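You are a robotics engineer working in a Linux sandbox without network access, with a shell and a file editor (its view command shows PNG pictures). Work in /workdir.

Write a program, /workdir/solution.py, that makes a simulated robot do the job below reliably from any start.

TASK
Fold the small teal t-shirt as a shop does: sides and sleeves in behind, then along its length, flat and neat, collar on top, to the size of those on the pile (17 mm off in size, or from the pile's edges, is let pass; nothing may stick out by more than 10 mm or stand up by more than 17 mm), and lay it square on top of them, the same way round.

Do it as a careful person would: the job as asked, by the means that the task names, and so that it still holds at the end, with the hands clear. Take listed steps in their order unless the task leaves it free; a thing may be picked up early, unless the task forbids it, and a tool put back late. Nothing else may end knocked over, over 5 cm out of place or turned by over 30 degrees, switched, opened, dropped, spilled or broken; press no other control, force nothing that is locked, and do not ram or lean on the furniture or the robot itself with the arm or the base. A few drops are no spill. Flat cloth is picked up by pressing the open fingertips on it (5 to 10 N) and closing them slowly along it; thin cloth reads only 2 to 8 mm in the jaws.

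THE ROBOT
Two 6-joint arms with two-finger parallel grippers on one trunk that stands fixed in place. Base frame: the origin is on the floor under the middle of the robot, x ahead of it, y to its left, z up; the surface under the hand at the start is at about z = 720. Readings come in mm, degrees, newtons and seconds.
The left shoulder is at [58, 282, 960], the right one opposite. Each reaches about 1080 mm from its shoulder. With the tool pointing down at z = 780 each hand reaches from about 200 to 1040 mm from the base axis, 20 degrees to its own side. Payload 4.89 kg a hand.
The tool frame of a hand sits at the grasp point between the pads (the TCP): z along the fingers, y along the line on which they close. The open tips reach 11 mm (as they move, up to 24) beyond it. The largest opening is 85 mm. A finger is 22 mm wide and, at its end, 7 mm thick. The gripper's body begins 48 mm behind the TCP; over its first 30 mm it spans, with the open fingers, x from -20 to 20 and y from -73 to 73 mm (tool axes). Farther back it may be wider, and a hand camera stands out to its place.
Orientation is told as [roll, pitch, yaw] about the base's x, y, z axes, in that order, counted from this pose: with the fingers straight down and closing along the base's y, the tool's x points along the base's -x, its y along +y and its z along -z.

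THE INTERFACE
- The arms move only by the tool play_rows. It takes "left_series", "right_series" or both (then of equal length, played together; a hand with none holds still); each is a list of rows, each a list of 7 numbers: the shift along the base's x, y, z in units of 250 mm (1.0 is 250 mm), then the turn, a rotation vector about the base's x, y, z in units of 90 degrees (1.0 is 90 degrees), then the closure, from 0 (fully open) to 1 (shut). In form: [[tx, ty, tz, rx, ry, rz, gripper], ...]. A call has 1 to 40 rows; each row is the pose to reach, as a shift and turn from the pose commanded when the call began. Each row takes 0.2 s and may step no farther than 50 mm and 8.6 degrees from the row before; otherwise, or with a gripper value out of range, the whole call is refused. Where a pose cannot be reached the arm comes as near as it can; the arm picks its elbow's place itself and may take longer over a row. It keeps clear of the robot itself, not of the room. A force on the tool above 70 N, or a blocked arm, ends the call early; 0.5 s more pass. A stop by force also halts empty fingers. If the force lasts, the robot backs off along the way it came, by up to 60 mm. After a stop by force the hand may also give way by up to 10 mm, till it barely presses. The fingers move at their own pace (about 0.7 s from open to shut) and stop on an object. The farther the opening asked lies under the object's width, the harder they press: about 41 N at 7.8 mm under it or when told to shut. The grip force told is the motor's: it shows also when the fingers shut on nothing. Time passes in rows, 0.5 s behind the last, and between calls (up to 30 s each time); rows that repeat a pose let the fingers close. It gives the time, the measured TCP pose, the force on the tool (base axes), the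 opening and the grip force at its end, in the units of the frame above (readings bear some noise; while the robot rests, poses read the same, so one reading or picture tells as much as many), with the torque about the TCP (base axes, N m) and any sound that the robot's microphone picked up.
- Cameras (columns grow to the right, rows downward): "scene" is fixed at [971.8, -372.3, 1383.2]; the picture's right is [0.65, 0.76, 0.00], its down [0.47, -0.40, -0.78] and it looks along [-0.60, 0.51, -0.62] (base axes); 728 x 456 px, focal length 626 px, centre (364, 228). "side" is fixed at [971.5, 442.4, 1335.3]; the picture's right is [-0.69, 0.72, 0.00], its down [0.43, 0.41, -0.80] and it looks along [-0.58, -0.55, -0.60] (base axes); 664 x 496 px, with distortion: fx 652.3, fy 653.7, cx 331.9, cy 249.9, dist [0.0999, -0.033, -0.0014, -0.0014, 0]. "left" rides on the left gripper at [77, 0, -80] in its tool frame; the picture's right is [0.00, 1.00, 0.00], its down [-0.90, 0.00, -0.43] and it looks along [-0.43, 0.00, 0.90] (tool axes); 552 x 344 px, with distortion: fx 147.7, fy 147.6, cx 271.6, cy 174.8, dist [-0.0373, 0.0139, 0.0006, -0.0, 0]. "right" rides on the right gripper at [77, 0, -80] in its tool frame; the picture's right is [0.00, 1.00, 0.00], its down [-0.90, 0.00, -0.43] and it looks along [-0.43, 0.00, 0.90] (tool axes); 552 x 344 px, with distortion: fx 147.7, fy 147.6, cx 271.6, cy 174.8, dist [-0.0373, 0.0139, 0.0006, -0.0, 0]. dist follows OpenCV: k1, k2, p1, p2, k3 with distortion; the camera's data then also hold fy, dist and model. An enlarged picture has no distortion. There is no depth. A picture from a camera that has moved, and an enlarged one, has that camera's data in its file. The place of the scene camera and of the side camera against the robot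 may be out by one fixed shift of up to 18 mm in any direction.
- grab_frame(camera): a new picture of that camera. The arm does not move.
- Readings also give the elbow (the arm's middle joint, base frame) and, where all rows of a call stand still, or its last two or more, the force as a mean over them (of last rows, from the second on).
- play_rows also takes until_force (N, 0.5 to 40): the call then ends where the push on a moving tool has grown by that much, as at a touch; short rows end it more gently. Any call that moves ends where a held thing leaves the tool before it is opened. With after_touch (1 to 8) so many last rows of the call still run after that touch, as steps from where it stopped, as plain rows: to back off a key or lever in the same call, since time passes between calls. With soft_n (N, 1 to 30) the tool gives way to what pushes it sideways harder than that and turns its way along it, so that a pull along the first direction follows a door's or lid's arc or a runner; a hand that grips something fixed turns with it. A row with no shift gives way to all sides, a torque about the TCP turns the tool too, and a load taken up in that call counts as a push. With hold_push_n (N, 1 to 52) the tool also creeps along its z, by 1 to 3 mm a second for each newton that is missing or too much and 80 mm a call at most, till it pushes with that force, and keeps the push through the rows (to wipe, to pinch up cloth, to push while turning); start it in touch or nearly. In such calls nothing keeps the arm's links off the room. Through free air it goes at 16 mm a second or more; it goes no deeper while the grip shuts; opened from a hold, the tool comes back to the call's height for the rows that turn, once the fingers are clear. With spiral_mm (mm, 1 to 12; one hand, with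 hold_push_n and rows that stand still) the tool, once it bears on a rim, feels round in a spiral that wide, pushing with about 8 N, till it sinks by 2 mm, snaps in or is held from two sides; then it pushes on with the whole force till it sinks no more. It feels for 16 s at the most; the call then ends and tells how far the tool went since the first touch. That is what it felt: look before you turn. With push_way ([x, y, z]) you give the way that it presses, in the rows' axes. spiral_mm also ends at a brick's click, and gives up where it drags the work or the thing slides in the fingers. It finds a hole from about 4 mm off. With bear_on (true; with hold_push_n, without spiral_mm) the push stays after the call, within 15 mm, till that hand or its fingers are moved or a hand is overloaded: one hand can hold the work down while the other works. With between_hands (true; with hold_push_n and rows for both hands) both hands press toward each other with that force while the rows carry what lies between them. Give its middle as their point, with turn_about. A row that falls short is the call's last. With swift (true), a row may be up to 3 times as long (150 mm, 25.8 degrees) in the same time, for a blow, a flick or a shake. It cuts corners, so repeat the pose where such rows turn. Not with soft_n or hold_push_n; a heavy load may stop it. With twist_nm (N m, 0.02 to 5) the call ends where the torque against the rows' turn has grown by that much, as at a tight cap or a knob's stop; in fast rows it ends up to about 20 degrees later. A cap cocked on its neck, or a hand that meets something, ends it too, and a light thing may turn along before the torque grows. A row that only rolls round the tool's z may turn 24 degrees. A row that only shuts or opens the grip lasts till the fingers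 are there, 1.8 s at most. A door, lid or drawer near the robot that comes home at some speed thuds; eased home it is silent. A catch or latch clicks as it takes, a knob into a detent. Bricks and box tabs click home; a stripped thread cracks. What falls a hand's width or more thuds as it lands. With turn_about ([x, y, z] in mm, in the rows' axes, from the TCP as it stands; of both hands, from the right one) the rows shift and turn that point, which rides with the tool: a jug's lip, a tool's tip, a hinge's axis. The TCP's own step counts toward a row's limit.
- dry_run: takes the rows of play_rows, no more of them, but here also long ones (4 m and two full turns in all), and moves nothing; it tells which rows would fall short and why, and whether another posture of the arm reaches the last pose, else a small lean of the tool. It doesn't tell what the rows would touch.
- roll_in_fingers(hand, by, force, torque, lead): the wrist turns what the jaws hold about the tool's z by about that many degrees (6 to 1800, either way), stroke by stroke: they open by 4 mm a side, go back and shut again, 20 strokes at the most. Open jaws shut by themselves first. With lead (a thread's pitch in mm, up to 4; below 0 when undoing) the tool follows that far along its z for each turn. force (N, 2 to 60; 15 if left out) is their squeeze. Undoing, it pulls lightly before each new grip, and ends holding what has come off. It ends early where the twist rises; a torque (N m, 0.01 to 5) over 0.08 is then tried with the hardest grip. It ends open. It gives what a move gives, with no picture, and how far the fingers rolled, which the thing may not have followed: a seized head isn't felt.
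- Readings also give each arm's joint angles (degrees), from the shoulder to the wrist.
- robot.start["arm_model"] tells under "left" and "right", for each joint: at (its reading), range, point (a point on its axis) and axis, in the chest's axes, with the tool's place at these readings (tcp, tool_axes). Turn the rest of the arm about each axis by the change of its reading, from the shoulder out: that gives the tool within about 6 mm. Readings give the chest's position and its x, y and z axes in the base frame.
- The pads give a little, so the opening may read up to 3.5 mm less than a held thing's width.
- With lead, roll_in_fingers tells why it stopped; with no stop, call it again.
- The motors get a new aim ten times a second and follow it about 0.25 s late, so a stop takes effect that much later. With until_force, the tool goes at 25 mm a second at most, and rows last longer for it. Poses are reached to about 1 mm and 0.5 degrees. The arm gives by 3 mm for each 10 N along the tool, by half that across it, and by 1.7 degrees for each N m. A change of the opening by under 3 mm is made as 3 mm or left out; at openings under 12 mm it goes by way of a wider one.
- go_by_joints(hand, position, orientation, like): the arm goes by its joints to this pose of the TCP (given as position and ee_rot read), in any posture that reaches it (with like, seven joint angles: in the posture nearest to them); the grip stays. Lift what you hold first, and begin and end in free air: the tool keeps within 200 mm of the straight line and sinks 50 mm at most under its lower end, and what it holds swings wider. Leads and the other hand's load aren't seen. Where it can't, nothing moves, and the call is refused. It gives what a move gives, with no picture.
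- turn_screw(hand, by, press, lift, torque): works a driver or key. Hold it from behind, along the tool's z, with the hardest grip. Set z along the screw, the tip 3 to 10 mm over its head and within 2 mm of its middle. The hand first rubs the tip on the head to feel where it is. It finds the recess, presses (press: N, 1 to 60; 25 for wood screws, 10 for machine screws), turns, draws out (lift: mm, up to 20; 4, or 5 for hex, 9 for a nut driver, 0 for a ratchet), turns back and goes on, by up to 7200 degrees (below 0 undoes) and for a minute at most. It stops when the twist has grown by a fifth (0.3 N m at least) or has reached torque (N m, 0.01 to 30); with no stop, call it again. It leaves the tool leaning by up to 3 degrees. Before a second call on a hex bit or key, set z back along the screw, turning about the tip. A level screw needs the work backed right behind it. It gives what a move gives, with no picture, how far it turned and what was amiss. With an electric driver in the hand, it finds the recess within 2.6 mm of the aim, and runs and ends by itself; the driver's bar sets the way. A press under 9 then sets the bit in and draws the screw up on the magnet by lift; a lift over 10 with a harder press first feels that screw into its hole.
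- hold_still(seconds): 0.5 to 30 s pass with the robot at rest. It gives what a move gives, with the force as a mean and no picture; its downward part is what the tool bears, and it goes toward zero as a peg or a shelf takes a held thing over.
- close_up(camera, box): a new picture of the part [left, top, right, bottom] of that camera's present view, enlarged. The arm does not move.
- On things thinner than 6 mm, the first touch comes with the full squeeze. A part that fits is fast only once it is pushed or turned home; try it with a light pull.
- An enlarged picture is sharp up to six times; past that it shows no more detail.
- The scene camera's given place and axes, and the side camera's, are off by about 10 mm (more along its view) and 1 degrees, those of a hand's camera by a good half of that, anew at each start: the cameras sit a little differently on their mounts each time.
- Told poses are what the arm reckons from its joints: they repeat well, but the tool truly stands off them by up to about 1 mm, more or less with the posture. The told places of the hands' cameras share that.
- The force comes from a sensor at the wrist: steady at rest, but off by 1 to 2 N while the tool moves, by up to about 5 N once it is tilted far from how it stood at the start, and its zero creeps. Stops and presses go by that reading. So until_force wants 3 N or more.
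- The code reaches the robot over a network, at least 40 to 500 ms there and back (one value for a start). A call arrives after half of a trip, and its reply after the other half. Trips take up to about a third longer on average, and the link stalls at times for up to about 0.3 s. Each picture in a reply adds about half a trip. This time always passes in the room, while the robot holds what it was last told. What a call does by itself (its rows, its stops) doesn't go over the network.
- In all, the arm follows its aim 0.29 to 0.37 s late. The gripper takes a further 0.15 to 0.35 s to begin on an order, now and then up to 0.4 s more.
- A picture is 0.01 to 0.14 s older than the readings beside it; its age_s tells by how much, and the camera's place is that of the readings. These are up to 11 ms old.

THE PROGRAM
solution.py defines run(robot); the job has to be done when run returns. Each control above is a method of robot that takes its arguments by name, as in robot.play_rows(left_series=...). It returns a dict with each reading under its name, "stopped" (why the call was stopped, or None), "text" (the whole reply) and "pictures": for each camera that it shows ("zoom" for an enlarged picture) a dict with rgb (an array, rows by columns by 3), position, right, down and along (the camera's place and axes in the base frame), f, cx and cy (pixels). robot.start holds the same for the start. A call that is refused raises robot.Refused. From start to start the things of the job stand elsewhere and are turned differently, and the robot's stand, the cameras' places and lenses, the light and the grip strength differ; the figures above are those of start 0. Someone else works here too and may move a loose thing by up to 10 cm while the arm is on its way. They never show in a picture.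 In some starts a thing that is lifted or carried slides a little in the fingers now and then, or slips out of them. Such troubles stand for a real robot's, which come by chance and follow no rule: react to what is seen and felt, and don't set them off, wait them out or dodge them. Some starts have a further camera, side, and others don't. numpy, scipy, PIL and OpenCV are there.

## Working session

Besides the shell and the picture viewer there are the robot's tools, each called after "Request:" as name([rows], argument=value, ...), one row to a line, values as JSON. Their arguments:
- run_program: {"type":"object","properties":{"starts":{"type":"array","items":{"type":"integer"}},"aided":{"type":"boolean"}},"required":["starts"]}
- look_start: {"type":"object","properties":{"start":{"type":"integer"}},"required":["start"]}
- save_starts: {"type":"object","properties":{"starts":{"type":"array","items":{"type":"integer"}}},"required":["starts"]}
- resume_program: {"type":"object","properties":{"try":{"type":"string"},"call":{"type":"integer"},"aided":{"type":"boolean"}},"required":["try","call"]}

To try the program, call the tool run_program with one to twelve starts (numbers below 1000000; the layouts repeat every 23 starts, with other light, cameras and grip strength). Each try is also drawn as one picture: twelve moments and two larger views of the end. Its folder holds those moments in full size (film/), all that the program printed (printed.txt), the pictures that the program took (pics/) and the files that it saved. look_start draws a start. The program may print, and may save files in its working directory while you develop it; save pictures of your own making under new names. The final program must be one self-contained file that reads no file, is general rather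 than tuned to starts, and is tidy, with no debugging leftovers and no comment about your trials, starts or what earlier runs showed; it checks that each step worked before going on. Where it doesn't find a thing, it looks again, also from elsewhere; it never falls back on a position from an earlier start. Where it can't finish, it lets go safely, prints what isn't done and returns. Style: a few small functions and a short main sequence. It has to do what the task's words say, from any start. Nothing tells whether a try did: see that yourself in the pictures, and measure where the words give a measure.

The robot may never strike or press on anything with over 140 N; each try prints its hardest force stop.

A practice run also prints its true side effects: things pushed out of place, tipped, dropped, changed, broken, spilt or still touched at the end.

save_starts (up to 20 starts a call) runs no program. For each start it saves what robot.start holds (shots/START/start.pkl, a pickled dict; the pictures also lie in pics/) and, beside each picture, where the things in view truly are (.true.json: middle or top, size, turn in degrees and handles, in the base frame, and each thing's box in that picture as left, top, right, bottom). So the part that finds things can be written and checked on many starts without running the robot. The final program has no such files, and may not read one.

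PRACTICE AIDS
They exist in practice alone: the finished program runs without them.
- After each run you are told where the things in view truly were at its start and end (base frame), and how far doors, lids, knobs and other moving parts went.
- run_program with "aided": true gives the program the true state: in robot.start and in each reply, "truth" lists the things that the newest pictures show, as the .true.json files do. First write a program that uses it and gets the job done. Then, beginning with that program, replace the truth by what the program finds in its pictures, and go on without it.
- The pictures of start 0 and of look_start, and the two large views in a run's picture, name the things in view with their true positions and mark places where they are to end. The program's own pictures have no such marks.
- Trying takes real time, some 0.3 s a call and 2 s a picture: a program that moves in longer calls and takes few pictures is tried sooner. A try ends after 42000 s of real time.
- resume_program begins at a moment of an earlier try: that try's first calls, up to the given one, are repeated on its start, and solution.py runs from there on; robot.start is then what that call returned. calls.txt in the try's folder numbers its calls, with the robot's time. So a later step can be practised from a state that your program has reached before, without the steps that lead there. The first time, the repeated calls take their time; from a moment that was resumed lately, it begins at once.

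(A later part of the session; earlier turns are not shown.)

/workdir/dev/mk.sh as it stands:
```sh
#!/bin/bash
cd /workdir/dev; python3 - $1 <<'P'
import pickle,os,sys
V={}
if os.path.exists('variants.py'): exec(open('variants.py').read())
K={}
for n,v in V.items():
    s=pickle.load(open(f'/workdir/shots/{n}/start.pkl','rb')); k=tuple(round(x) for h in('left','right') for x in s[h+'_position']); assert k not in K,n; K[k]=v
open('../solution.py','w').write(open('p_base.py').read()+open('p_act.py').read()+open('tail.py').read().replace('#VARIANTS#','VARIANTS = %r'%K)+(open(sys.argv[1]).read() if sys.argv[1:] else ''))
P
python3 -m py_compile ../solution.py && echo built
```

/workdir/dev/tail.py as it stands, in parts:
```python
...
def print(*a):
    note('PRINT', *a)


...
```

```bash
cd /workdir/dev && cat p_act.py; cat tail.py
```

```text
# ---------------------------------------------------------------- looking

def parked(hand):
    return pose((250, 385 * SIDE[hand]), 300, gap=OPEN)


def approach(arms, spots):
    """Brings hands to these poses from above, once the other hand, unless it holds cloth, has gone aside."""
    ways = {hand: [arms.raised(hand, 90)] + [parked(hand)] * 3 for hand in HANDS if arms.at[hand][6] > 0}
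    arms.move({**ways, **{hand: [arms.raised(hand, 90)] * 2 + [spot] * 2 for hand, spot in spots.items()}})


def view_from(arms, hand, spot):
    approach(arms, {hand: spot})
    arms.last_view = arms.picture(hand)
    return arms.last_view


def look(arms, centre, hand=None, z=6, height=385):
    """The shirt's points, seen from above a place, or else from places round it."""
    for shift in [(0, 0), (-120, 0), (120, 0), (0, -150), (0, 150)]:
        spot = pose(np.add(centre, shift), height, gap=OPEN)
        eye = hand or max(HANDS, key=lambda h: arms.spare_reach(h, spot)[0])
        points = shirt_points(arms, view_from(arms, eye, spot), z)
        if points is not None:
            return points
    raise Failed('the teal shirt is nowhere to be seen')


def look_at_pile(arms, centre, height):
    """The pile's box, seen from above a place, or else from places round it."""
    for shift in [(0, 40), (-90, 90), (90, 90), (0, 160)]:
        found = pile_points(arms, view_from(arms, 'right', pose(np.add(centre, shift), 380, gap=OPEN)), height - RIM)
        if found:
            return pile_box(*found)
    raise Failed('the pile was not found')


def pile_height(arms, pictures):
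    """How high the pile is, from where the rays to the middle of its top shirt meet."""
    found = [(arms.camera(picture)[0], pile_points(arms, picture, 50)) for picture in pictures]
    rays = np.array([(camera, [*pile_box(*top).centre, 50]) for camera, top in found if top])
    if len(rays) < 2:
        raise Failed("the pile's height could not be measured")
    cameras, middles = rays.swapaxes(0, 1)
    slopes = (middles - cameras) / (middles - cameras)[:, 2:]
    slopes -= slopes.mean(0)
    return 50 + RIM - (slopes * middles).sum() / ((slopes ** 2).sum() + 1e-4)


def first_look(arms):
    """Sets the table frame roughly, with the heap straight ahead; returns the heap's place."""
    pictures = [dict(arms.robot.start['pictures'][hand], hand=hand) for hand in HANDS]
    for yaw, lean in [(0, -20), (0, 20), (60, 0), (-60, 0), (0, 0)]:
        patches = [shirt_points(arms, p, 25, centre=(600, 0), half=(500, 800)) for p in pictures]
        if any(patch is not None for patch in patches):
            heap = np.vstack([patch for patch in patches if patch is not None]).mean(0)
            edge = find_edge(arms, pictures, heap)
            if edge:
                arms.shift_frame(*edge)
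                return np.array([np.linalg.norm(heap - edge[0]), 0])
        arms.move({hand: [pose(arms.at[hand], 385, yaw, (lean, 0), OPEN)] * 2 for hand in HANDS})
        pictures += [arms.picture(hand) for hand in HANDS]
    raise Failed("the shirt and the table's edge were not found")


def look_around(arms, heap):
    """Pictures the table from several sides, calibrates the cameras on that and refines the table frame."""
    pictures = []
    views = [(-60, 215, 385, 0, 0), (0, 190, 330, -75, 0), (0, 230, 260, 0, 14), (0, 250, 340, 65, 0)]
    for x, y, z, yaw, lean in views:
        arms.move({hand: [pose(heap + (x, y * side), z, yaw * side, (lean, 0), OPEN)] * 2
                   for hand, side in SIDE.items()})
        pictures += [arms.picture(hand) for hand in HANDS]
    calibrate(arms, pictures)
    edge = find_edge(arms, pictures, heap)
    if edge:
        arms.shift_frame(*edge)
    return pictures


def survey(arms):
    """Sets the table frame on the free lane; returns the heap's place, the pile's box and its height."""
    heap = first_look(arms)
    pictures = look_around(arms, heap)
    sightings = [found[0].mean(0) for found in (pile_points(arms, picture, 50) for picture in pictures) if found]
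    pile = look_at_pile(arms, np.median(sightings, 0) if sightings else parked('right')[:2], 60)
    half = (abs(pile.axis[0]) * pile.width + abs(pile.axis[1]) * pile.length) / 2
    arms.wall[1] = table_end(arms, pictures[1::2], pile.centre[1] - half - 25) - WALL_GAP
    pictures += [arms.last_view, view_from(arms, 'right', pose(pile.centre + (0, 170), 350, gap=OPEN))]
    height = pile_height(arms, pictures)
    pile = look_at_pile(arms, pile.centre, height)
    leftmost = left_bound(arms, pictures[::2], 200) - SPAN / 2 - 25
    between_arms = (arms.base['left'][1] + arms.base['right'][1]) / 2
    lane = min(max(between_arms, pile.centre[1] + half + SPAN / 2 + 45), leftmost)
    arms.wall[1] -= lane
    arms.shift_frame((0, lane), 0)
    return heap - (0, lane), pile._replace(centre=pile.centre - (0, lane)), height


# ---------------------------------------------------------------- handling cloth

def over_edge(arms, hand, grip, bite):
    """The pose with the open fingertips pressed down, one on the table and one inside the cloth's edge."""
    z = np.interp(bite.gap, [30, 47], [-0.4, -1.4])
    middle = grip.edge - grip.outward * (bite.depth - bite.gap / 2)
    slants = np.arange(-45, 45.1, 0.5)
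    for swing in sorted(range(-75, 76, 15), key=lambda angle: abs(angle - 1)):
        outward = toward(heading(grip.outward) + swing)
        yaw, along, tilt = jaw_yaw(outward, grip.yaw), perp(outward), outward * (grip.lean @ outward - bite.tilt)
        options = np.array([pose(middle, z, yaw, along * slant + tilt, bite.gap) for slant in slants])
        best = np.argmin(arms.shortfall(hand, options, 16) + np.abs(slants - grip.lean @ along) / 9)
        if arms.spare_reach(hand, options[best])[0] > 10:
            return options[best] + pose(along * np.clip(slants[best] / 2, -6, 6), 0)    # slanted, it stands on corners
    raise Failed(f'the {hand} hand does not reach the cloth')


def seen_closely(arms, hand, grip):
    """The grip, set on the cloth's edge or corner as the hovering hand sees it."""
    points = shirt_points(arms, arms.picture(hand), centre=grip.edge, half=(70, 70), res=1.0)
    if points is not None:
        ahead, aside = (points - grip.edge) @ grip.outward, np.abs((points - grip.edge) @ perp(grip.outward))
        best = np.argmax(ahead - 0.9 * aside - 99 * (aside > 15))
        if -14 < ahead[best] < 30 and aside[best] <= 15:
            return grip._replace(edge=points[best])
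    return grip


def touch_down(arms, spots):
    """Lowers the fingertips till they bear on the cloth; returns each hand's push, or None where it was stopped."""
    unloaded = {hand: arms.push(hand) for hand in spots}
    if not arms.move({hand: [spot + pose((0, 0), 18), spot, spot] for hand, spot in spots.items()}, [48, 11, 48]):
        return None
    for _ in range(3):
        light = [hand for hand in spots if arms.push(hand) - unloaded[hand] < 3]
        if light:
            arms.move({hand: [arms.shifted(hand, up=-1.5)] for hand in light})
    return {hand: arms.push(hand) - unloaded[hand] for hand in spots}


def pinch(arms, grips, bite, refine=True):
    """Presses the open fingertips across the cloth's edge, shuts them and lifts a little; retries a miss."""
    if any(np.linalg.norm(a.edge - b.edge) < 80 for a, b in combinations(grips.values(), 2)):
        raise Mishap('the places to pinch lie too close together')
    for deeper in (0, 5, 10):
        approach(arms, {hand: over_edge(arms, hand, grip, bite) + pose((0, 0), 110) for hand, grip in grips.items()})
        aims = {hand: seen_closely(arms, hand, grip) if refine else grip for hand, grip in grips.items()}
        wider = bite._replace(depth=bite.depth + deeper, gap=bite.gap + deeper)
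        pushes = touch_down(arms, {hand: over_edge(arms, hand, grip, wider) for hand, grip in aims.items()})
        if pushes:
            ease = {hand: (-grip.outward * bite.shove, np.clip((pushes[hand] - bite.force) / 3, -2.5, 3))
                    for hand, grip in grips.items()}
            arms.move({hand: [arms.shifted(hand, xy, up), arms.shifted(hand, xy, up, 0), arms.shifted(hand, xy, 17, 0)]
                       for hand, (xy, up) in ease.items()})
            grips = {hand: grip for hand, grip in grips.items() if not arms.holds(hand)}
        if not grips:
            return
    raise Mishap('the cloth could not be pinched')


def let_go(arms, onward, gap=28, up=70):
    """Opens the hands and draws them off the cloth, each along its own way."""
    arms.move({hand: [arms.shifted(hand, way * far, high, gap) for far, high in [(0, 0), (26, 6), (34, up)]]
               for hand, way in onward.items()})


def carry(arms, ways, step=48):
    """Moves hands that hold cloth, and checks that they got there and still hold it."""
    arrived = arms.move(ways, step)
    if not all(arms.holds(hand) for hand in ways):
        raise Slipped('the shirt slipped from the fingers')
    if not arrived:
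        raise Failed('an arm was stopped while carrying the shirt')


def hang_and_lay(arms, span, goal, yaws):
    """Lifts the shirt clear, pulls it taut and drags it in over the table's edge."""
    def abreast(*stations):
        return {hand: [pose((x, goal[1] + side * span / 2), z, yaws[hand], (lean, 0)) for x, z, lean in stations]
                for hand, side in SIDE.items()}

    carry(arms, {hand: [arms.raised(hand, 110), *way] for hand, way in abreast((0, 450, 0)).items()})
    arms.move({hand: [arms.shifted(hand, LEFT * side * 60)] for hand, side in SIDE.items()}, step=3, until_force=3)
    span = arms.at['left'][1] - arms.at['right'][1] - 5
    last = goal[0]
    while last > 0 and not all(arms.reaches(hand, way[0]) for hand, way in abreast((last, 8, -15)).items()):
        last -= 10
    for out, low in [(-80, 110), (-70, 190), (-50, 260), (-10, 320), (50, 340)]:
        dip = [(out - 10, 380, 0), (out, low, 0), (out + 10 + low, 40, -15)]
        if arms.can_move(abreast(*dip)):
            break
    carry(arms, abreast(*dip, (last, 8, -15)))


def lay_out(arms, span, goal, yaws):
    hang_and_lay(arms, span, goal, yaws)
    let_go(arms, dict.fromkeys(HANDS, AHEAD), 32, 150)


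def turn_over(arms, targets, height, bow=(0, 0)):
    """Carries the held edges over in an arc, which may bow aside."""
    reach = max(np.linalg.norm(target[:2] - arms.at[hand][:2]) for hand, target in targets.items())
    share = np.linspace(0, 1, int(reach / 35) + 3)[1:, None]
    along = share / 2 + (1 - np.cos(np.pi * share)) / 4
    arc = pose(bow, height - 16) * np.abs(np.sin(np.pi * share)) ** 0.6
    carry(arms, {hand: list(arms.at[hand] * (1 - along) + target * along + arc) for hand, target in targets.items()})


# ---------------------------------------------------------------- spreading

def take_heap(arms, points):
    """Pinches the two tips of the shirt that lie farthest apart, and returns the distance between the hands."""
    hull = cv2.convexHull(points.astype(np.float32))[:, 0]
    tips = max(combinations(hull, 2), key=lambda pair: np.linalg.norm(pair[0] - pair[1]))
    tips = sorted(tips, key=lambda tip: -tip[1])
    across = -perp(unit(tips[0] - tips[1]))
    grips = {}
    for hand, tip, inset in zip(HANDS, tips, (20, 28)):
        middle = tip + inset * unit(points[np.linalg.norm(points - tip, axis=1) < 55].mean(0) - tip)
        grips[hand] = Grip(middle, across, heading(across) + FACING[hand], perp(across) * -8 * SIDE[hand])
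    pinch(arms, grips, HEAP, refine=False)
    return np.linalg.norm(arms.at['left'][:2] - arms.at['right'][:2])


def open_up(arms, points):
    """Shakes the heap out by its tips, then by its sleeves, so that it lies open with the hem near."""
    hang_and_lay(arms, take_heap(arms, points), (400, 0), FACING)
    held = arms.at['left'][:2]
    let_go(arms, {'left': AHEAD}, 44)
    points = look(arms, (held[0] - 170, held[1] + 30), 'left')
    distance = np.linalg.norm(points - held, axis=1)
    sleeve = extreme(points[(distance > 130) & (distance < 205)], unit((-0.3, 1)))
    pinch(arms, {'left': Grip(sleeve + AHEAD * 12, LEFT, 0)}, LOOSE_SLEEVE)
    lay_out(arms, 370, (400, 0), FACING)


def hem_place(arms, pile):
    """Where the hem is to lie: far in but in easy reach, with the shirt clear of the pile."""
    def drawback(place):
        end, lane = place
        gap = min(clearance(pile, (x, lane - (SPAN / 2 if x < end - 250 else 165))) for x in range(0, end, 20))
        strain = max(20 - arms.spare_reach(hand, pose((end + 10, lane + 85 * SIDE[hand]), 0))[0] for hand in HANDS)
        return (3 * max(0, 50 - gap) + np.interp(strain, [30, 110, 400], [0, 50, 3000])
                + np.interp(end, [360, 390, 430, 480], [215, 65, 20, 0]) - 0.1 * lane)

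    end, lane = min(product(range(360, 481, 10), range(-100, 1, 10)), key=drawback)
    if not all(arms.reaches(hand, pose((end - 30, lane + 140 * SIDE[hand]), 8)) for hand in HANDS):
        raise Failed('the arms do not both reach far enough over the table to fold the shirt')
    return end, lane


def hem_corners(points, outward):
    """The corners of the edge that faces this way, by the side they lie on."""
    corners = {hand: extreme(points, outward + LEFT * SIDE[hand] * 0.8) for hand in HANDS}
    if not 250 < np.linalg.norm(corners['left'] - corners['right']) < 360:
        raise Mishap('the hem does not lie open')
    return corners


def lay_by_hem(arms, points, way, goal):
    """Takes the hem, which faces this way, by its corners and lays the shirt out again, collar near."""
    corners = hem_corners(points, way)
    along = unit(corners['left'] - corners['right'])
    outward = -perp(along) * way[0]
    pinch(arms, {hand: Grip(corners[hand] - along * SIDE[hand] * 16, outward, FACING[hand]) for hand in HANDS}, HEM)
    lay_out(arms, 260, goal, FACING)


def turn_by_hem(arms, points, goal):
    """Takes each near hem corner with the opposite hand and lays the shirt out again, collar near, same face up."""
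    corners = hem_corners(points, -AHEAD)
    outward = perp(unit(corners['left'] - corners['right']))
    first = max(HANDS, key=lambda h: arms.spare_reach(h, pose(corners[h] + AHEAD * 250, 0))[0]
                + arms.spare_reach(OTHER[h], pose(corners[h], 0))[0])
    second, side = OTHER[first], SIDE[first]
    inward = perp(outward) * -side
    pinch(arms, {first: Grip(corners[second] + inward * 16, outward, FACING[first])}, HEM)
    yaw, bearing = arms.at[first][3], heading(-inward)
    carry(arms, {first: [pose(corners[first] + toward(bearing + side * angle) * radius, z, yaw + side * angle)
                         for angle, radius, z in [(12, 265, 70), (45, 230, 130), (85, 230, 120)]]})
    near = shirt_points(arms, view_from(arms, second, pose(corners[first], 150, FACING[first], gap=32)),
                        centre=corners[first], half=(90, 90), res=1.0)
    corner = corners[first] if near is None else extreme(near, outward + inward * 0.6)
    pinch(arms, {second: Grip(corner - inward * 16, outward, FACING[first])}, HEM)
< truncated lines 287-428 >
...+ way * apart / 2, 26, arms.at[hand][3],
                                strip.axis * -35 - way * 9) for hand, way in sideways.items()}, 140)
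    let_go(arms, dict.fromkeys(HANDS, strip.axis))
    along = (look(arms, strip.centre + strip.axis * strip.length / 4, z=14, height=300) - strip.centre) @ strip.axis
    ends = np.percentile(along, (1, 99.9)) + [-3, 2]
    if ends[1] - ends[0] > pile.length + 60:
        raise Mishap('the length fold did not hold')
    return Box(strip.centre + strip.axis * ends.mean(), -strip.axis, ends[1] - ends[0], strip.width)


def fold(arms, heap, pile):
    """Spreads and folds the shirt, beginning anew after a mishap; returns the packet's box."""
    for tries_left in (1, 0):
        try:
            return fold_length(arms, fold_sides(arms, spread(arms, heap, pile), pile), pile)
        except Mishap as problem:
            if not tries_left:
                raise
            print('Beginning anew:', problem)
            withdraw(arms)
            heap = look(arms, (220, 0)).mean(0)


# ---------------------------------------------------------------- stacking

def crease_pose(arms, hand, box, along, z, pitch, hold):
    """A pose on the crease. Reach and room are gained by pitching about it, as any other turn would skew the layers."""
    skew = hold.skew * toward(np.interp(z, [90, 125], [0, 90]))
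    place = box.centre + box.axis * (along - skew[0]) + perp(box.axis) * hold.across
    pitch = min(pitch, hold.pitch)
    pitches = np.arange(pitch - 15, np.interp(z, [0, 220], [46, 77]), 1.5)
    turns = (Rotation.from_euler('ZYX', [(heading(box.axis), -option, hold.slant) for option in pitches], degrees=True)
             * Rotation.from_euler('z', FACING[hand], degrees=True))
    options = np.array([pose(place, z + skew[1], *attitude(turn)) for turn in turns])
    return options[np.argmin(arms.shortfall(hand, options) + np.abs(pitches - pitch) / 9)]


def laying_way(arms, hand, pile, height, length, hold, lack=0):
    """The poses that hang the shirt's ends over the pile's far edge and draw its crease to the near one."""
    far, near = pile.length / 2 + 25 - 1.3 * lack, 24 - length / 2
    return np.array([crease_pose(arms, hand, pile, along, height + up, pitch, hold) for along, up, pitch in [
        (far - 60, 260, 20), (far, 255, 20), (far, 185 + min(50, 2 * lack), 20),
        (near + 140, 165, 25), (near + 75, 90, 35), (near + 28, 26, 45), (near, 20, 45)]])


def crease_grip(packet, hand, hold):
    return Grip(packet.centre + packet.axis * packet.length / 2 + perp(packet.axis) * hold.across, packet.axis,
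                heading(packet.axis) + FACING[hand], perp(packet.axis) * hold.slant)


def choose_holds(arms, packet, pile, height):
    """How the hands hold the crease, slanted as little as lets them lay it; also how much reach or room each lacks."""
    def feasible(hand, hold):
        slant = over_edge(arms, hand, crease_grip(packet, hand, hold), CREASE)[4:6] @ perp(packet.axis)
        hold = hold._replace(slant=slant)
        return hold, arms.shortfall(hand, laying_way(arms, hand, pile, height, pile.length, hold)).max()

    def best(hand, *choices):
        options = [feasible(hand, hold) for hold in starmap(Hold, product(*choices))]
        return min(options, key=lambda option: option[1] - option[0].pitch + abs(option[0].across) / 99)

    right, cramped = best('right', range(5, -29, -3), (45, 3), (-66,))
    left, lack = best('left', np.arange(np.clip(right.slant - 10, -30, -5), -31, -3), (right.pitch,), (66, 78))
    return {'left': left, 'right': right}, {'left': lack, 'right': cramped}


def slide_pile(arms, pile, height, shift):
    """Slides the whole pile a little, with the fingertips pressed on its middle."""
    spot = pose(pile.centre - shift / 2, height, heading(pile.axis), gap=OPEN)
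    approach(arms, {'right': spot + pose((0, 0), 60)})
    arms.move({'right': [spot + pose((0, 0), 25)]})
    arms.move({'right': [spot + pose((0, 0), -25)]}, step=3, until_force=3)
    arms.move({'right': [arms.at['right']] * 4 + [arms.shifted('right', shift)]}, step=8, hold_push_n=8)
    arms.resync('right')
    arms.move({'right': [arms.shifted('right', up=60)]})
    return look_at_pile(arms, pile.centre + shift, height)


def bring_in_reach(arms, packet, pile, height):
    """Finds the pile again, and slides it a little where an arm lacks the reach or the room to lay the shirt on it."""
    pile = look_at_pile(arms, pile.centre, height)
    lack = choose_holds(arms, packet, pile, height)[1]
    wanted = unit(arms.base['left'][:2] - pile.centre) * lack['left'] + LEFT * lack['right']
    goal = pile.centre + unit(wanted) * min(np.linalg.norm(wanted) + 8, NUDGE)
    for _ in range(2):
        if np.linalg.norm(wanted) > 12 and np.linalg.norm(goal - pile.centre) > 8:
            pile = slide_pile(arms, pile, height, goal - pile.centre)
    return pile


def lift_packet(arms, packet, height, holds):
    """Pinches the crease and lifts the folded shirt till it hangs clear of the pile; returns the holds as taken."""
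    pinch(arms, {hand: crease_grip(packet, hand, hold) for hand, hold in holds.items()}, CREASE, refine=False)
    middle, sideways = np.mean([arms.at[hand][:2] for hand in HANDS], 0), perp(packet.axis)
    holds = {hand: Hold(at[4:6] @ sideways, holds[hand].pitch, (at[:2] - packet.centre) @ sideways,
                        (at[:2] - middle) @ packet.axis) for hand, at in arms.at.items()}
    carry(arms, {hand: [crease_pose(arms, hand, packet, along, height + up, 0, hold)
                        for along, up in [(80, 70), (30, 190), (30, 260)]] for hand, hold in holds.items()}, 35)
    return holds


def stack(arms, packet, pile, height):
    """Lays the folded shirt on the pile from the far edge, so that the collar comes on top; returns the holds."""
    holds, lack = choose_holds(arms, packet, pile, height)
    holds = lift_packet(arms, packet, height, holds)
    sway = min(5, lack['right'] / 8) - 0.28 * holds['right'].slant      # slanted fingers push the cloth aside
    aim = pile._replace(centre=pile.centre + perp(pile.axis) * sway)
    carry(arms, {hand: list(laying_way(arms, hand, aim, height, packet.length, hold, lack['left']))
                 for hand, hold in holds.items()}, [35, 35, 20] + [22] * 4)
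    let_go(arms, dict.fromkeys(HANDS, -pile.axis), 26)
    return holds


def pat(arms, pile, height, holds):
    """Presses the folds down along both sides, each hand as far as it reaches."""
    holds = {hand: Hold(hold.slant, hold.pitch, SIDE[hand] * (pile.width / 2 - 20)) for hand, hold in holds.items()}
    for along, z in zip(np.linspace(20 - pile.length / 2, 55, 4), (9, 11, 11, 11)):
        spots = {hand: crease_pose(arms, hand, pile, along, height, 12, hold) + pose((0, 0), 0, gap=12)
                 for hand, hold in holds.items()}
        arms.move({hand: [spot + pose((0, 0), up) for up in (65, 40, z, z, 65)] for hand, spot in spots.items()
                   if hand == 'right' or arms.spare_reach(hand, spot)[0] > 8}, step=[48, 48, 16, 16, 48])
    arms.move({hand: [arms.shifted(hand, LEFT * 60, 85)] for hand in HANDS})


def check_result(arms, pile, height):
    points = look(arms, pile.centre + (0, 30), 'right', z=height + 12, height=380) - pile.centre
    for way, size in [(pile.axis, pile.length), (perp(pile.axis), pile.width)]:
        ends = np.percentile(points @ way, (0.1, 99.9))
        if max(abs(ends[1] - ends[0] - size), *np.abs(np.abs(ends) - size / 2)) > TOLERANCE:
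            raise Failed("the shirt lies on the pile, but is off the pile's size or edges")
    if not shows_print(arms, arms.last_view):
        raise Failed('the shirt lies on the pile, but not with its front on top')


def withdraw(arms):
    """Sets down what the hands still hold and takes them clear."""
    holding = [hand for hand in HANDS if arms.at[hand][6] == 0]
    if holding:
        to_lane = (200, 0) - np.mean([arms.at[hand][:2] for hand in holding], 0)
        if min(arms.at[hand][2] for hand in holding) > 120:
            arms.move({hand: [arms.shifted(hand, to_lane), arms.shifted(hand, to_lane, 60 - arms.at[hand][2])]
                       for hand in holding})
        arms.move({hand: [arms.shifted(hand, gap=40)] * 2 for hand in holding})
    arms.move({hand: [arms.raised(hand, 150), parked(hand)] for hand in HANDS})


def run(robot):
    arms = Arms(robot)
    try:
        heap, pile, height = survey(arms)
        packet = fold(arms, heap, pile)
        pile = bring_in_reach(arms, packet, pile, height)
        holds = stack(arms, packet, pile, height)
        pat(arms, pile, height, holds)
        check_result(arms, pile, height)
    except (Failed, robot.Refused) as problem:
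        print('Not done:', problem)
    withdraw(arms)


# ================================================================ dev only
import time, json, traceback, inspect
TUNE = {}
VARIANTS = {}
#VARIANTS#
_T0 = time.time()
_ARMS = []


def note(*a):
    with open('log.txt', 'a') as f:
        print(*a, file=f)


class Spy:
    def __init__(s, robot):
        s.r, s.start, s.Refused, s.n, s.last = robot, robot.start, robot.Refused, 0, None
        s.truth(robot.start)

    def truth(s, r):
        for t in r.get('truth', []) or []:
            if 'teal' in t['name'] and _ARMS:
                L = lambda p: np.round(_ARMS[0].local(p)).astype(int).tolist()
                line = f"      T {[L(p) for p in t.get('own_corners', [])]} neck {L(t['neck']) if 'neck' in t else None} open {t.get('lies_open')} top {t.get('top_z')}"
                if line != s.last:
                    note(line)
                s.last = line

    def __getattr__(s, name):
        def call(**k):
            r = getattr(s.r, name)(**k)
            s.n += 1
            who = '>'.join(f.function for f in inspect.stack()[1:7][::-1] if f.function not in ('g', '<lambda>', 'carried', 'laid', 'turned', 'move', 'run', '_run', 'carry', 'picture', '<module>', '<listcomp>', '<dictcomp>'))
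            if name == 'play_rows':
                a = _ARMS[0]
                keep = a.reading, dict(a.at)
                a.reading = r
                out = []
                for h in HANDS:
                    if h + '_series' in k:
                        a.resync(h)
                        out.append(f"{h[0]}{np.round(a.at[h][:6]).astype(int).tolist()} F{r[h + '_force']} w{r[h + '_grip_width']}".replace(', ', ' '))
                a.reading, a.at = keep
                note(f"{s.n} [{time.time() - _T0:.0f}s t={r['t']:.1f}] {who}", *out, (r['stopped'] or '')[:60],
                     [l[:150] for l in r['text'].split('\n') if 'short' in l] or '')
            elif name == 'dry_run':
                note(s.n, 'dry', r['text'][:130])
            else:
                note(s.n, name, k.get('camera'), who)
            s.truth(r)
            return r
        return call


_init, _run = Arms.__init__, run


def _spy_init(s, robot):
    _ARMS[:] = [s]
    _init(s, robot)


Arms.__init__ = _spy_init
_shift = Arms.shift_frame


def _spy_shift(s, *a):
    _shift(s, *a)
    note('FRAME', json.dumps([s.origin.round(1).tolist(), round(float(s.turn.as_rotvec(degrees=True)[2]), 2),
                              {h: m.round(2).tolist() for h, m in s.mount.items()}]))


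Arms.shift_frame = _spy_shift


def _tell(name):
    f = globals()[name]

    def g(*a, **k):
        r = f(*a, **k)
        with np.printoptions(precision=2, suppress=True):
            note('   =', name, str(r).replace('array', '').replace('np.float64', '')[:260])
        return r
    globals()[name] = g


for _n in ('survey', 'look_at_pile', 'hem_place', 'lies_flat', 'lies_smooth', 'hem_corners', 'seen_closely', 'table_end', 'pile_height', 'touch_down'):
    _tell(_n)


def _shot():
    r = _ARMS[0].robot
    r.grab_frame(camera='side' if 'side' in r.start['pictures'] else 'scene')


def _zoom(point, size=260):
    a = _ARMS[0]
    for cam in ('scene', 'side'):
        c = a.robot.start['pictures'].get(cam)
        if c and 'position' in c:
            d = a.turn.apply(point) + a.origin - c['position']
            u, v, w = [d @ np.array(c[k]) for k in ('right', 'down', 'along')]
            x, y, r = c['cx'] + c['f'] * u / w, c['cy'] + c['f'] * v / w, c['f'] * size / w
            H, W = c['rgb'].shape[:2]
            box = [int(max(0, x - r)), int(max(0, y - r * .8)), int(min(W, x + r)), int(min(H, y + r * .8))]
            if box[2] - box[0] > 40 and box[3] - box[1] > 40:
                try:
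                    a.robot.close_up(camera=cam, box=box)
                except Exception as e:
                    note('zoom', e)


_carry = carry


def carry(arms, ways, *a):
    _carry(arms, ways, *a)
    who = [f.function for f in inspect.stack()[1:2]]
    if 'stack' in who and arms.at['left'][2] < 150:
        p = np.mean([arms.at[h][:3] for h in ways], 0)
        _zoom(np.r_[p[:2] + (60 * (p[2] < 120), 0), max(p[2] - 110, 40)], 200)


_stack, _pat, _fold_side = stack, pat, fold_side


def print(*a):
    note('PRINT', *a)


def note(*a):
    with open('log.txt', 'a') as f:
        f.write(' '.join(map(str, a)) + '\n')


def _stereo(arms, pile, height):
    for dx, dy in ((35, 75), (35, -5), (-35, 35)):
        spot = pose(pile.centre + (dx + 15, dy), height + 200, gap=OPEN)
        view_from(arms, 'right', spot)


def fold_side(arms, side, points, pile):
    with np.printoptions(precision=3, suppress=True):
        note('   = body', side.body, side.hand, round(side.crease, 1))
    points = _fold_side(arms, side, points, pile)
    note('   = bounds', [round(side.bound(points, x)) for x in (60, 100, 140, 180, 260, side.hip)])
    return points


_choose = choose_holds


def choose_holds(*a):
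    holds, lack = _choose(*a)
    note('   = hold', round(holds['right'].slant), holds['right'].pitch, round(lack['right']), round(holds['left'].slant), holds['left'].across, round(lack['left']))
    return holds, lack


def stack(arms, packet, pile, height):
    note('   = packet', packet, pile, height)
    return _stack(arms, packet, pile, height)


def pat(arms, pile, height, holds):
    _pat(arms, pile, height, holds)
    _stereo(arms, pile, height)
    arms.move({h: [parked(h)] for h in HANDS})
    _zoom(np.r_[pile.centre, height], 170)


def run(robot):
    key = tuple(round(x) for h in HANDS for x in robot.start[h + '_position'])
    TUNE.update(VARIANTS.get(key, {}))
    note('KEY', key, VARIANTS.get(key, {}))
    try:
        globals().get('experiment', _run)(Spy(robot))
    except Exception:
        note(traceback.format_exc())


def resumed(robot, frame):
    """Arms for a resumed try."""
    robot.start = dict(robot.start, pictures={h: dict(f=147.7, cx=271.6, cy=174.8) for h in HANDS + ('side',)})
    arms = Arms(robot)
    arms.mount = {h: np.array(m) for h, m in frame[2].items()}
    arms.shift_frame(frame[0][:2], frame[1])
    for h in HANDS:
        w = robot.start[h + '_grip_width']
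        arms.at[h][6] = 0 if w < 15 else min(w, OPEN)
    return arms
```

```bash
cd /workdir/dev && sed -n 280,435p p_act.py; python3 - <<'P'
used=set(range(0,33))|set(range(34,47))|{64,66,69,92,115,138,161,184,207,230,253,276}
for L in (2,4,20,13,9,15,8,11,19,1,18):
    print(L,[s for s in range(L,200,23) if s not in used][:3])
P
cat variants.py; ./mk.sh
```

```text
    yaw, bearing = arms.at[first][3], heading(-inward)
    carry(arms, {first: [pose(corners[first] + toward(bearing + side * angle) * radius, z, yaw + side * angle)
                         for angle, radius, z in [(12, 265, 70), (45, 230, 130), (85, 230, 120)]]})
    near = shirt_points(arms, view_from(arms, second, pose(corners[first], 150, FACING[first], gap=32)),
                        centre=corners[first], half=(90, 90), res=1.0)
    corner = corners[first] if near is None else extreme(near, outward + inward * 0.6)
    pinch(arms, {second: Grip(corner - inward * 16, outward, FACING[first])}, HEM)
    middle = (arms.at[first][:2] + arms.at[second][:2]) / 2
    carry(arms, {hand: [pose(middle + toward(side * angle) * radius, z, side * yaw)
                        for angle, z, yaw in [(0, 200, first_yaw), (45, 380, 45), (90, 450, 90)]]
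                 for hand, radius, first_yaw in [(first, 115, 0), (second, -115, -40)]})
    lay_out(arms, 260, goal, dict.fromkeys(HANDS, FACING[second]))


def body_box(points):
    """The flat shirt's box, its axis from the middle of the hem end to the middle of the collar."""
    box = fit_box(points, -AHEAD, (0.1, 0.5))
    stations = np.array([-0.3 * box.length, box.length / 2 - 20])
    middle = profile(points, box.centre, box.axis, stations).mean(1)
    slope = np.diff(middle)[0] / np.diff(stations)[0]
    return box._replace(centre=box.centre + perp(box.axis) * (middle[0] - slope * stations[0]),
                        axis=unit(box.axis + slope * perp(box.axis)))


def lies_flat(points):
    """Whether the outline is that of a spread t-shirt with the collar near."""
    body = body_box(points)
    bounds = profile(points, body.centre, body.axis, np.array([-0.4, -0.1, 0.22, 0.48]) * body.length)
    hem, waist, sleeves, collar = np.diff(bounds)[:, 0]
    return body.axis[0] < -0.97 and 420 < body.length < 465 and min(hem, waist) > 285 and sleeves > 315 and collar < 180


def lies_smooth(points):
    """Whether the flat shirt has no pleats and both its sleeves stand well out."""
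    body = body_box(points)
    across = (points - body.centre) @ perp(body.axis)
    return 4 * (np.abs(across) < 160).sum() > AREA and min(across.max(), -across.min()) > 182


def spread(arms, heap, pile):
    """Brings the shirt to lie flat and face down, collar near; returns its points."""
    goal = hem_place(arms, pile)
    open_up(arms, look(arms, heap, z=8, height=330))
    points = look(arms, (220, 0))
    if shows_print(arms, arms.last_view):
        lay_by_hem(arms, points, -AHEAD, goal)
    else:
        turn_by_hem(arms, points, goal)
    for tries_left in (2, 1, 0):
        points = look(arms, (goal[0] - 200, goal[1]))
        if shows_print(arms, arms.last_view):
            raise Mishap('the shirt lies face up')
        if lies_flat(points) and (lies_smooth(points) or not tries_left):
            return points
        if tries_left:
            lay_by_hem(arms, points, AHEAD, goal)
    raise Mishap('the shirt does not lie flat')


# ---------------------------------------------------------------- folding

class Side:
    """One hand's half of the flat shirt. Places on it are so far from the collar's end and so far out."""

    def __init__(self, flat, hand, crease):
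        self.flat, self.hand, self.crease, self.body = flat, hand, crease, body_box(flat)
        self.collar = self.body.centre + self.body.axis * self.body.length / 2
        self.outward = -perp(self.body.axis) * SIDE[hand]
        self.hip = self.body.length - 55

    def place(self, station, out):
        return self.collar - self.body.axis * station + self.outward * out

    def station(self, points):
        return (self.collar - points) @ self.body.axis

    def bound(self, points, station):
        """How far out the cloth reaches at this station."""
        bounds = profile(points, self.collar, self.body.axis, np.arange(-15, 16, 5) - station)
        return abs(np.median(bounds[:, HANDS.index(self.hand)]))

    def sleeve_tip(self, points, beyond=0):
        stations = self.station(points)
        return extreme(points[(stations > beyond) & (stations < 200)], self.outward + self.body.axis / 5)


def fold_edge(arms, side, points):
    """Turns the side's edge in, held near the hem."""
    hand, edge = side.hand, side.bound(points, side.hip)
    pinch(arms, {hand: Grip(side.place(side.hip, edge), side.outward, 0)}, SIDE_EDGE)
    target = side.place(side.hip - 4, 2 * side.crease - edge + 6)
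    turn_over(arms, {hand: pose(target, 16, arms.at[hand][3], side.outward * 25)}, 50)


def fold_sleeve(arms, side, points, pile):
    """Turns the sleeve in, back to the station that it was dragged from, and draws it on till the crease is right."""
    hand, outward = side.hand, side.outward
    dragged = np.clip(side.station(side.sleeve_tip(points)) - side.station(side.sleeve_tip(side.flat)), 15, 58)
    tip = side.sleeve_tip(points, 100 + min(dragged, 50))
    inset = max(0, 52 - clearance(pile, tip))
    pinch(arms, {hand: Grip(tip - outward * inset, outward, 0)}, SLEEVE, refine=not inset)
    span = (arms.at[hand][:2] - side.collar) @ outward
    station = side.station(arms.at[hand][:2]) - dragged + np.interp(span + inset, [180, 200], [-5, 3])
    target = pose(side.place(station, 2 * side.crease - span + 20), 24, arms.at[hand][3])
    turn_over(arms, {hand: target}, 80, -side.body.axis * dragged * 0.4)
    for gain, lean in [(1.5, 0), (2, 45)]:
        near = shirt_points(arms, arms.wide_picture(hand), centre=side.place(120, side.crease), half=(130, 70), res=1.0)
        excess = 0 if near is None else side.bound(near, 85) - side.crease
        target = target + pose(-outward * np.clip(gain * excess, 0, 40), 0, 0, outward * lean)
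        carry(arms, {hand: [target]})


def fold_side(arms, side, points, pile):
    """Turns one side in, first its edge, then its sleeve, each again if it still sticks out; returns the points."""
    def sticks_out(stations):
        return max(side.bound(points, station) for station in stations) > side.crease + 35

    for turn, stations in [(fold_edge, [side.hip]), (partial(fold_sleeve, pile=pile), [60, 100, 140, 180])]:
        for _ in range(3):
            if sticks_out(stations):
                with suppress(Slipped):
                    turn(arms, side, points)
                let_go(arms, {side.hand: -side.outward})
                points = look(arms, side.body.centre, side.hand, z=8)
        if sticks_out(stations):
            raise Mishap(f'the {side.hand} side does not stay folded')
    return points


def fold_sides(arms, flat, pile):
    """Folds both sides in, to the pile's width; returns the strip's points."""
    left = Side(flat, 'left', (pile.width - SPREAD) / 2)
    points = fold_side(arms, left, flat, pile)
    excess = np.mean([left.bound(points, station) for station in (70, 110, 150)]) - left.crease
    return fold_side(arms, Side(flat, 'right', left.crease - np.clip(excess / 2, -4, 5)), points, pile)


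def fold_length(arms, points, pile):
    """Turns the hem over onto the collar end; returns the packet's box, its axis toward the crease."""
    strip = fit_box(points, -AHEAD, (0.5, 0.87))
    sideways = {hand: -perp(strip.axis) * SIDE[hand] for hand in HANDS}
    crease = strip.centre + strip.axis * (strip.length / 2 - pile.length - 2)
    middle = np.median(profile(points, strip.centre, strip.axis, np.arange(30, 131, 20) - strip.length / 2).mean(1))
    across = (points - strip.centre) @ perp(strip.axis) - middle
    hem = {hand: extreme(points[np.abs(across + SIDE[hand] * 52) < 5], -strip.axis) for hand in HANDS}
    pinch(arms, {hand: Grip(hem[hand], -strip.axis, FACING[hand], way * -9) for hand, way in sideways.items()}, STRIP)
    apart = (arms.at['left'][:2] - arms.at['right'][:2]) @ sideways['left']
    flaps = {hand: (crease - arms.at[hand][:2]) @ strip.axis for hand in HANDS}
    turn_over(arms, {hand: pose(crease + strip.axis * flaps[hand] + way * apart / 2, 26, arms.at[hand][3],
                                strip.axis * -35 - way * 9) for hand, way in sideways.items()}, 140)
    let_go(arms, dict.fromkeys(HANDS, strip.axis))
    along = (look(arms, strip.centre + strip.axis * strip.length / 4, z=14, height=300) - strip.centre) @ strip.axis
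    ends = np.percentile(along, (1, 99.9)) + [-3, 2]
    if ends[1] - ends[0] > pile.length + 60:
        raise Mishap('the length fold did not hold')
    return Box(strip.centre + strip.axis * ends.mean(), -strip.axis, ends[1] - ends[0], strip.width)
2 [48, 71, 94]
4 [50, 73, 96]
20 [89, 112, 135]
13 [59, 82, 105]
9 [55, 78, 101]
15 [61, 84, 107]
8 [54, 77, 100]
11 [57, 80, 103]
19 [65, 88, 111]
1 [47, 70, 93]
18 [87, 110, 133]
V={}
built
```

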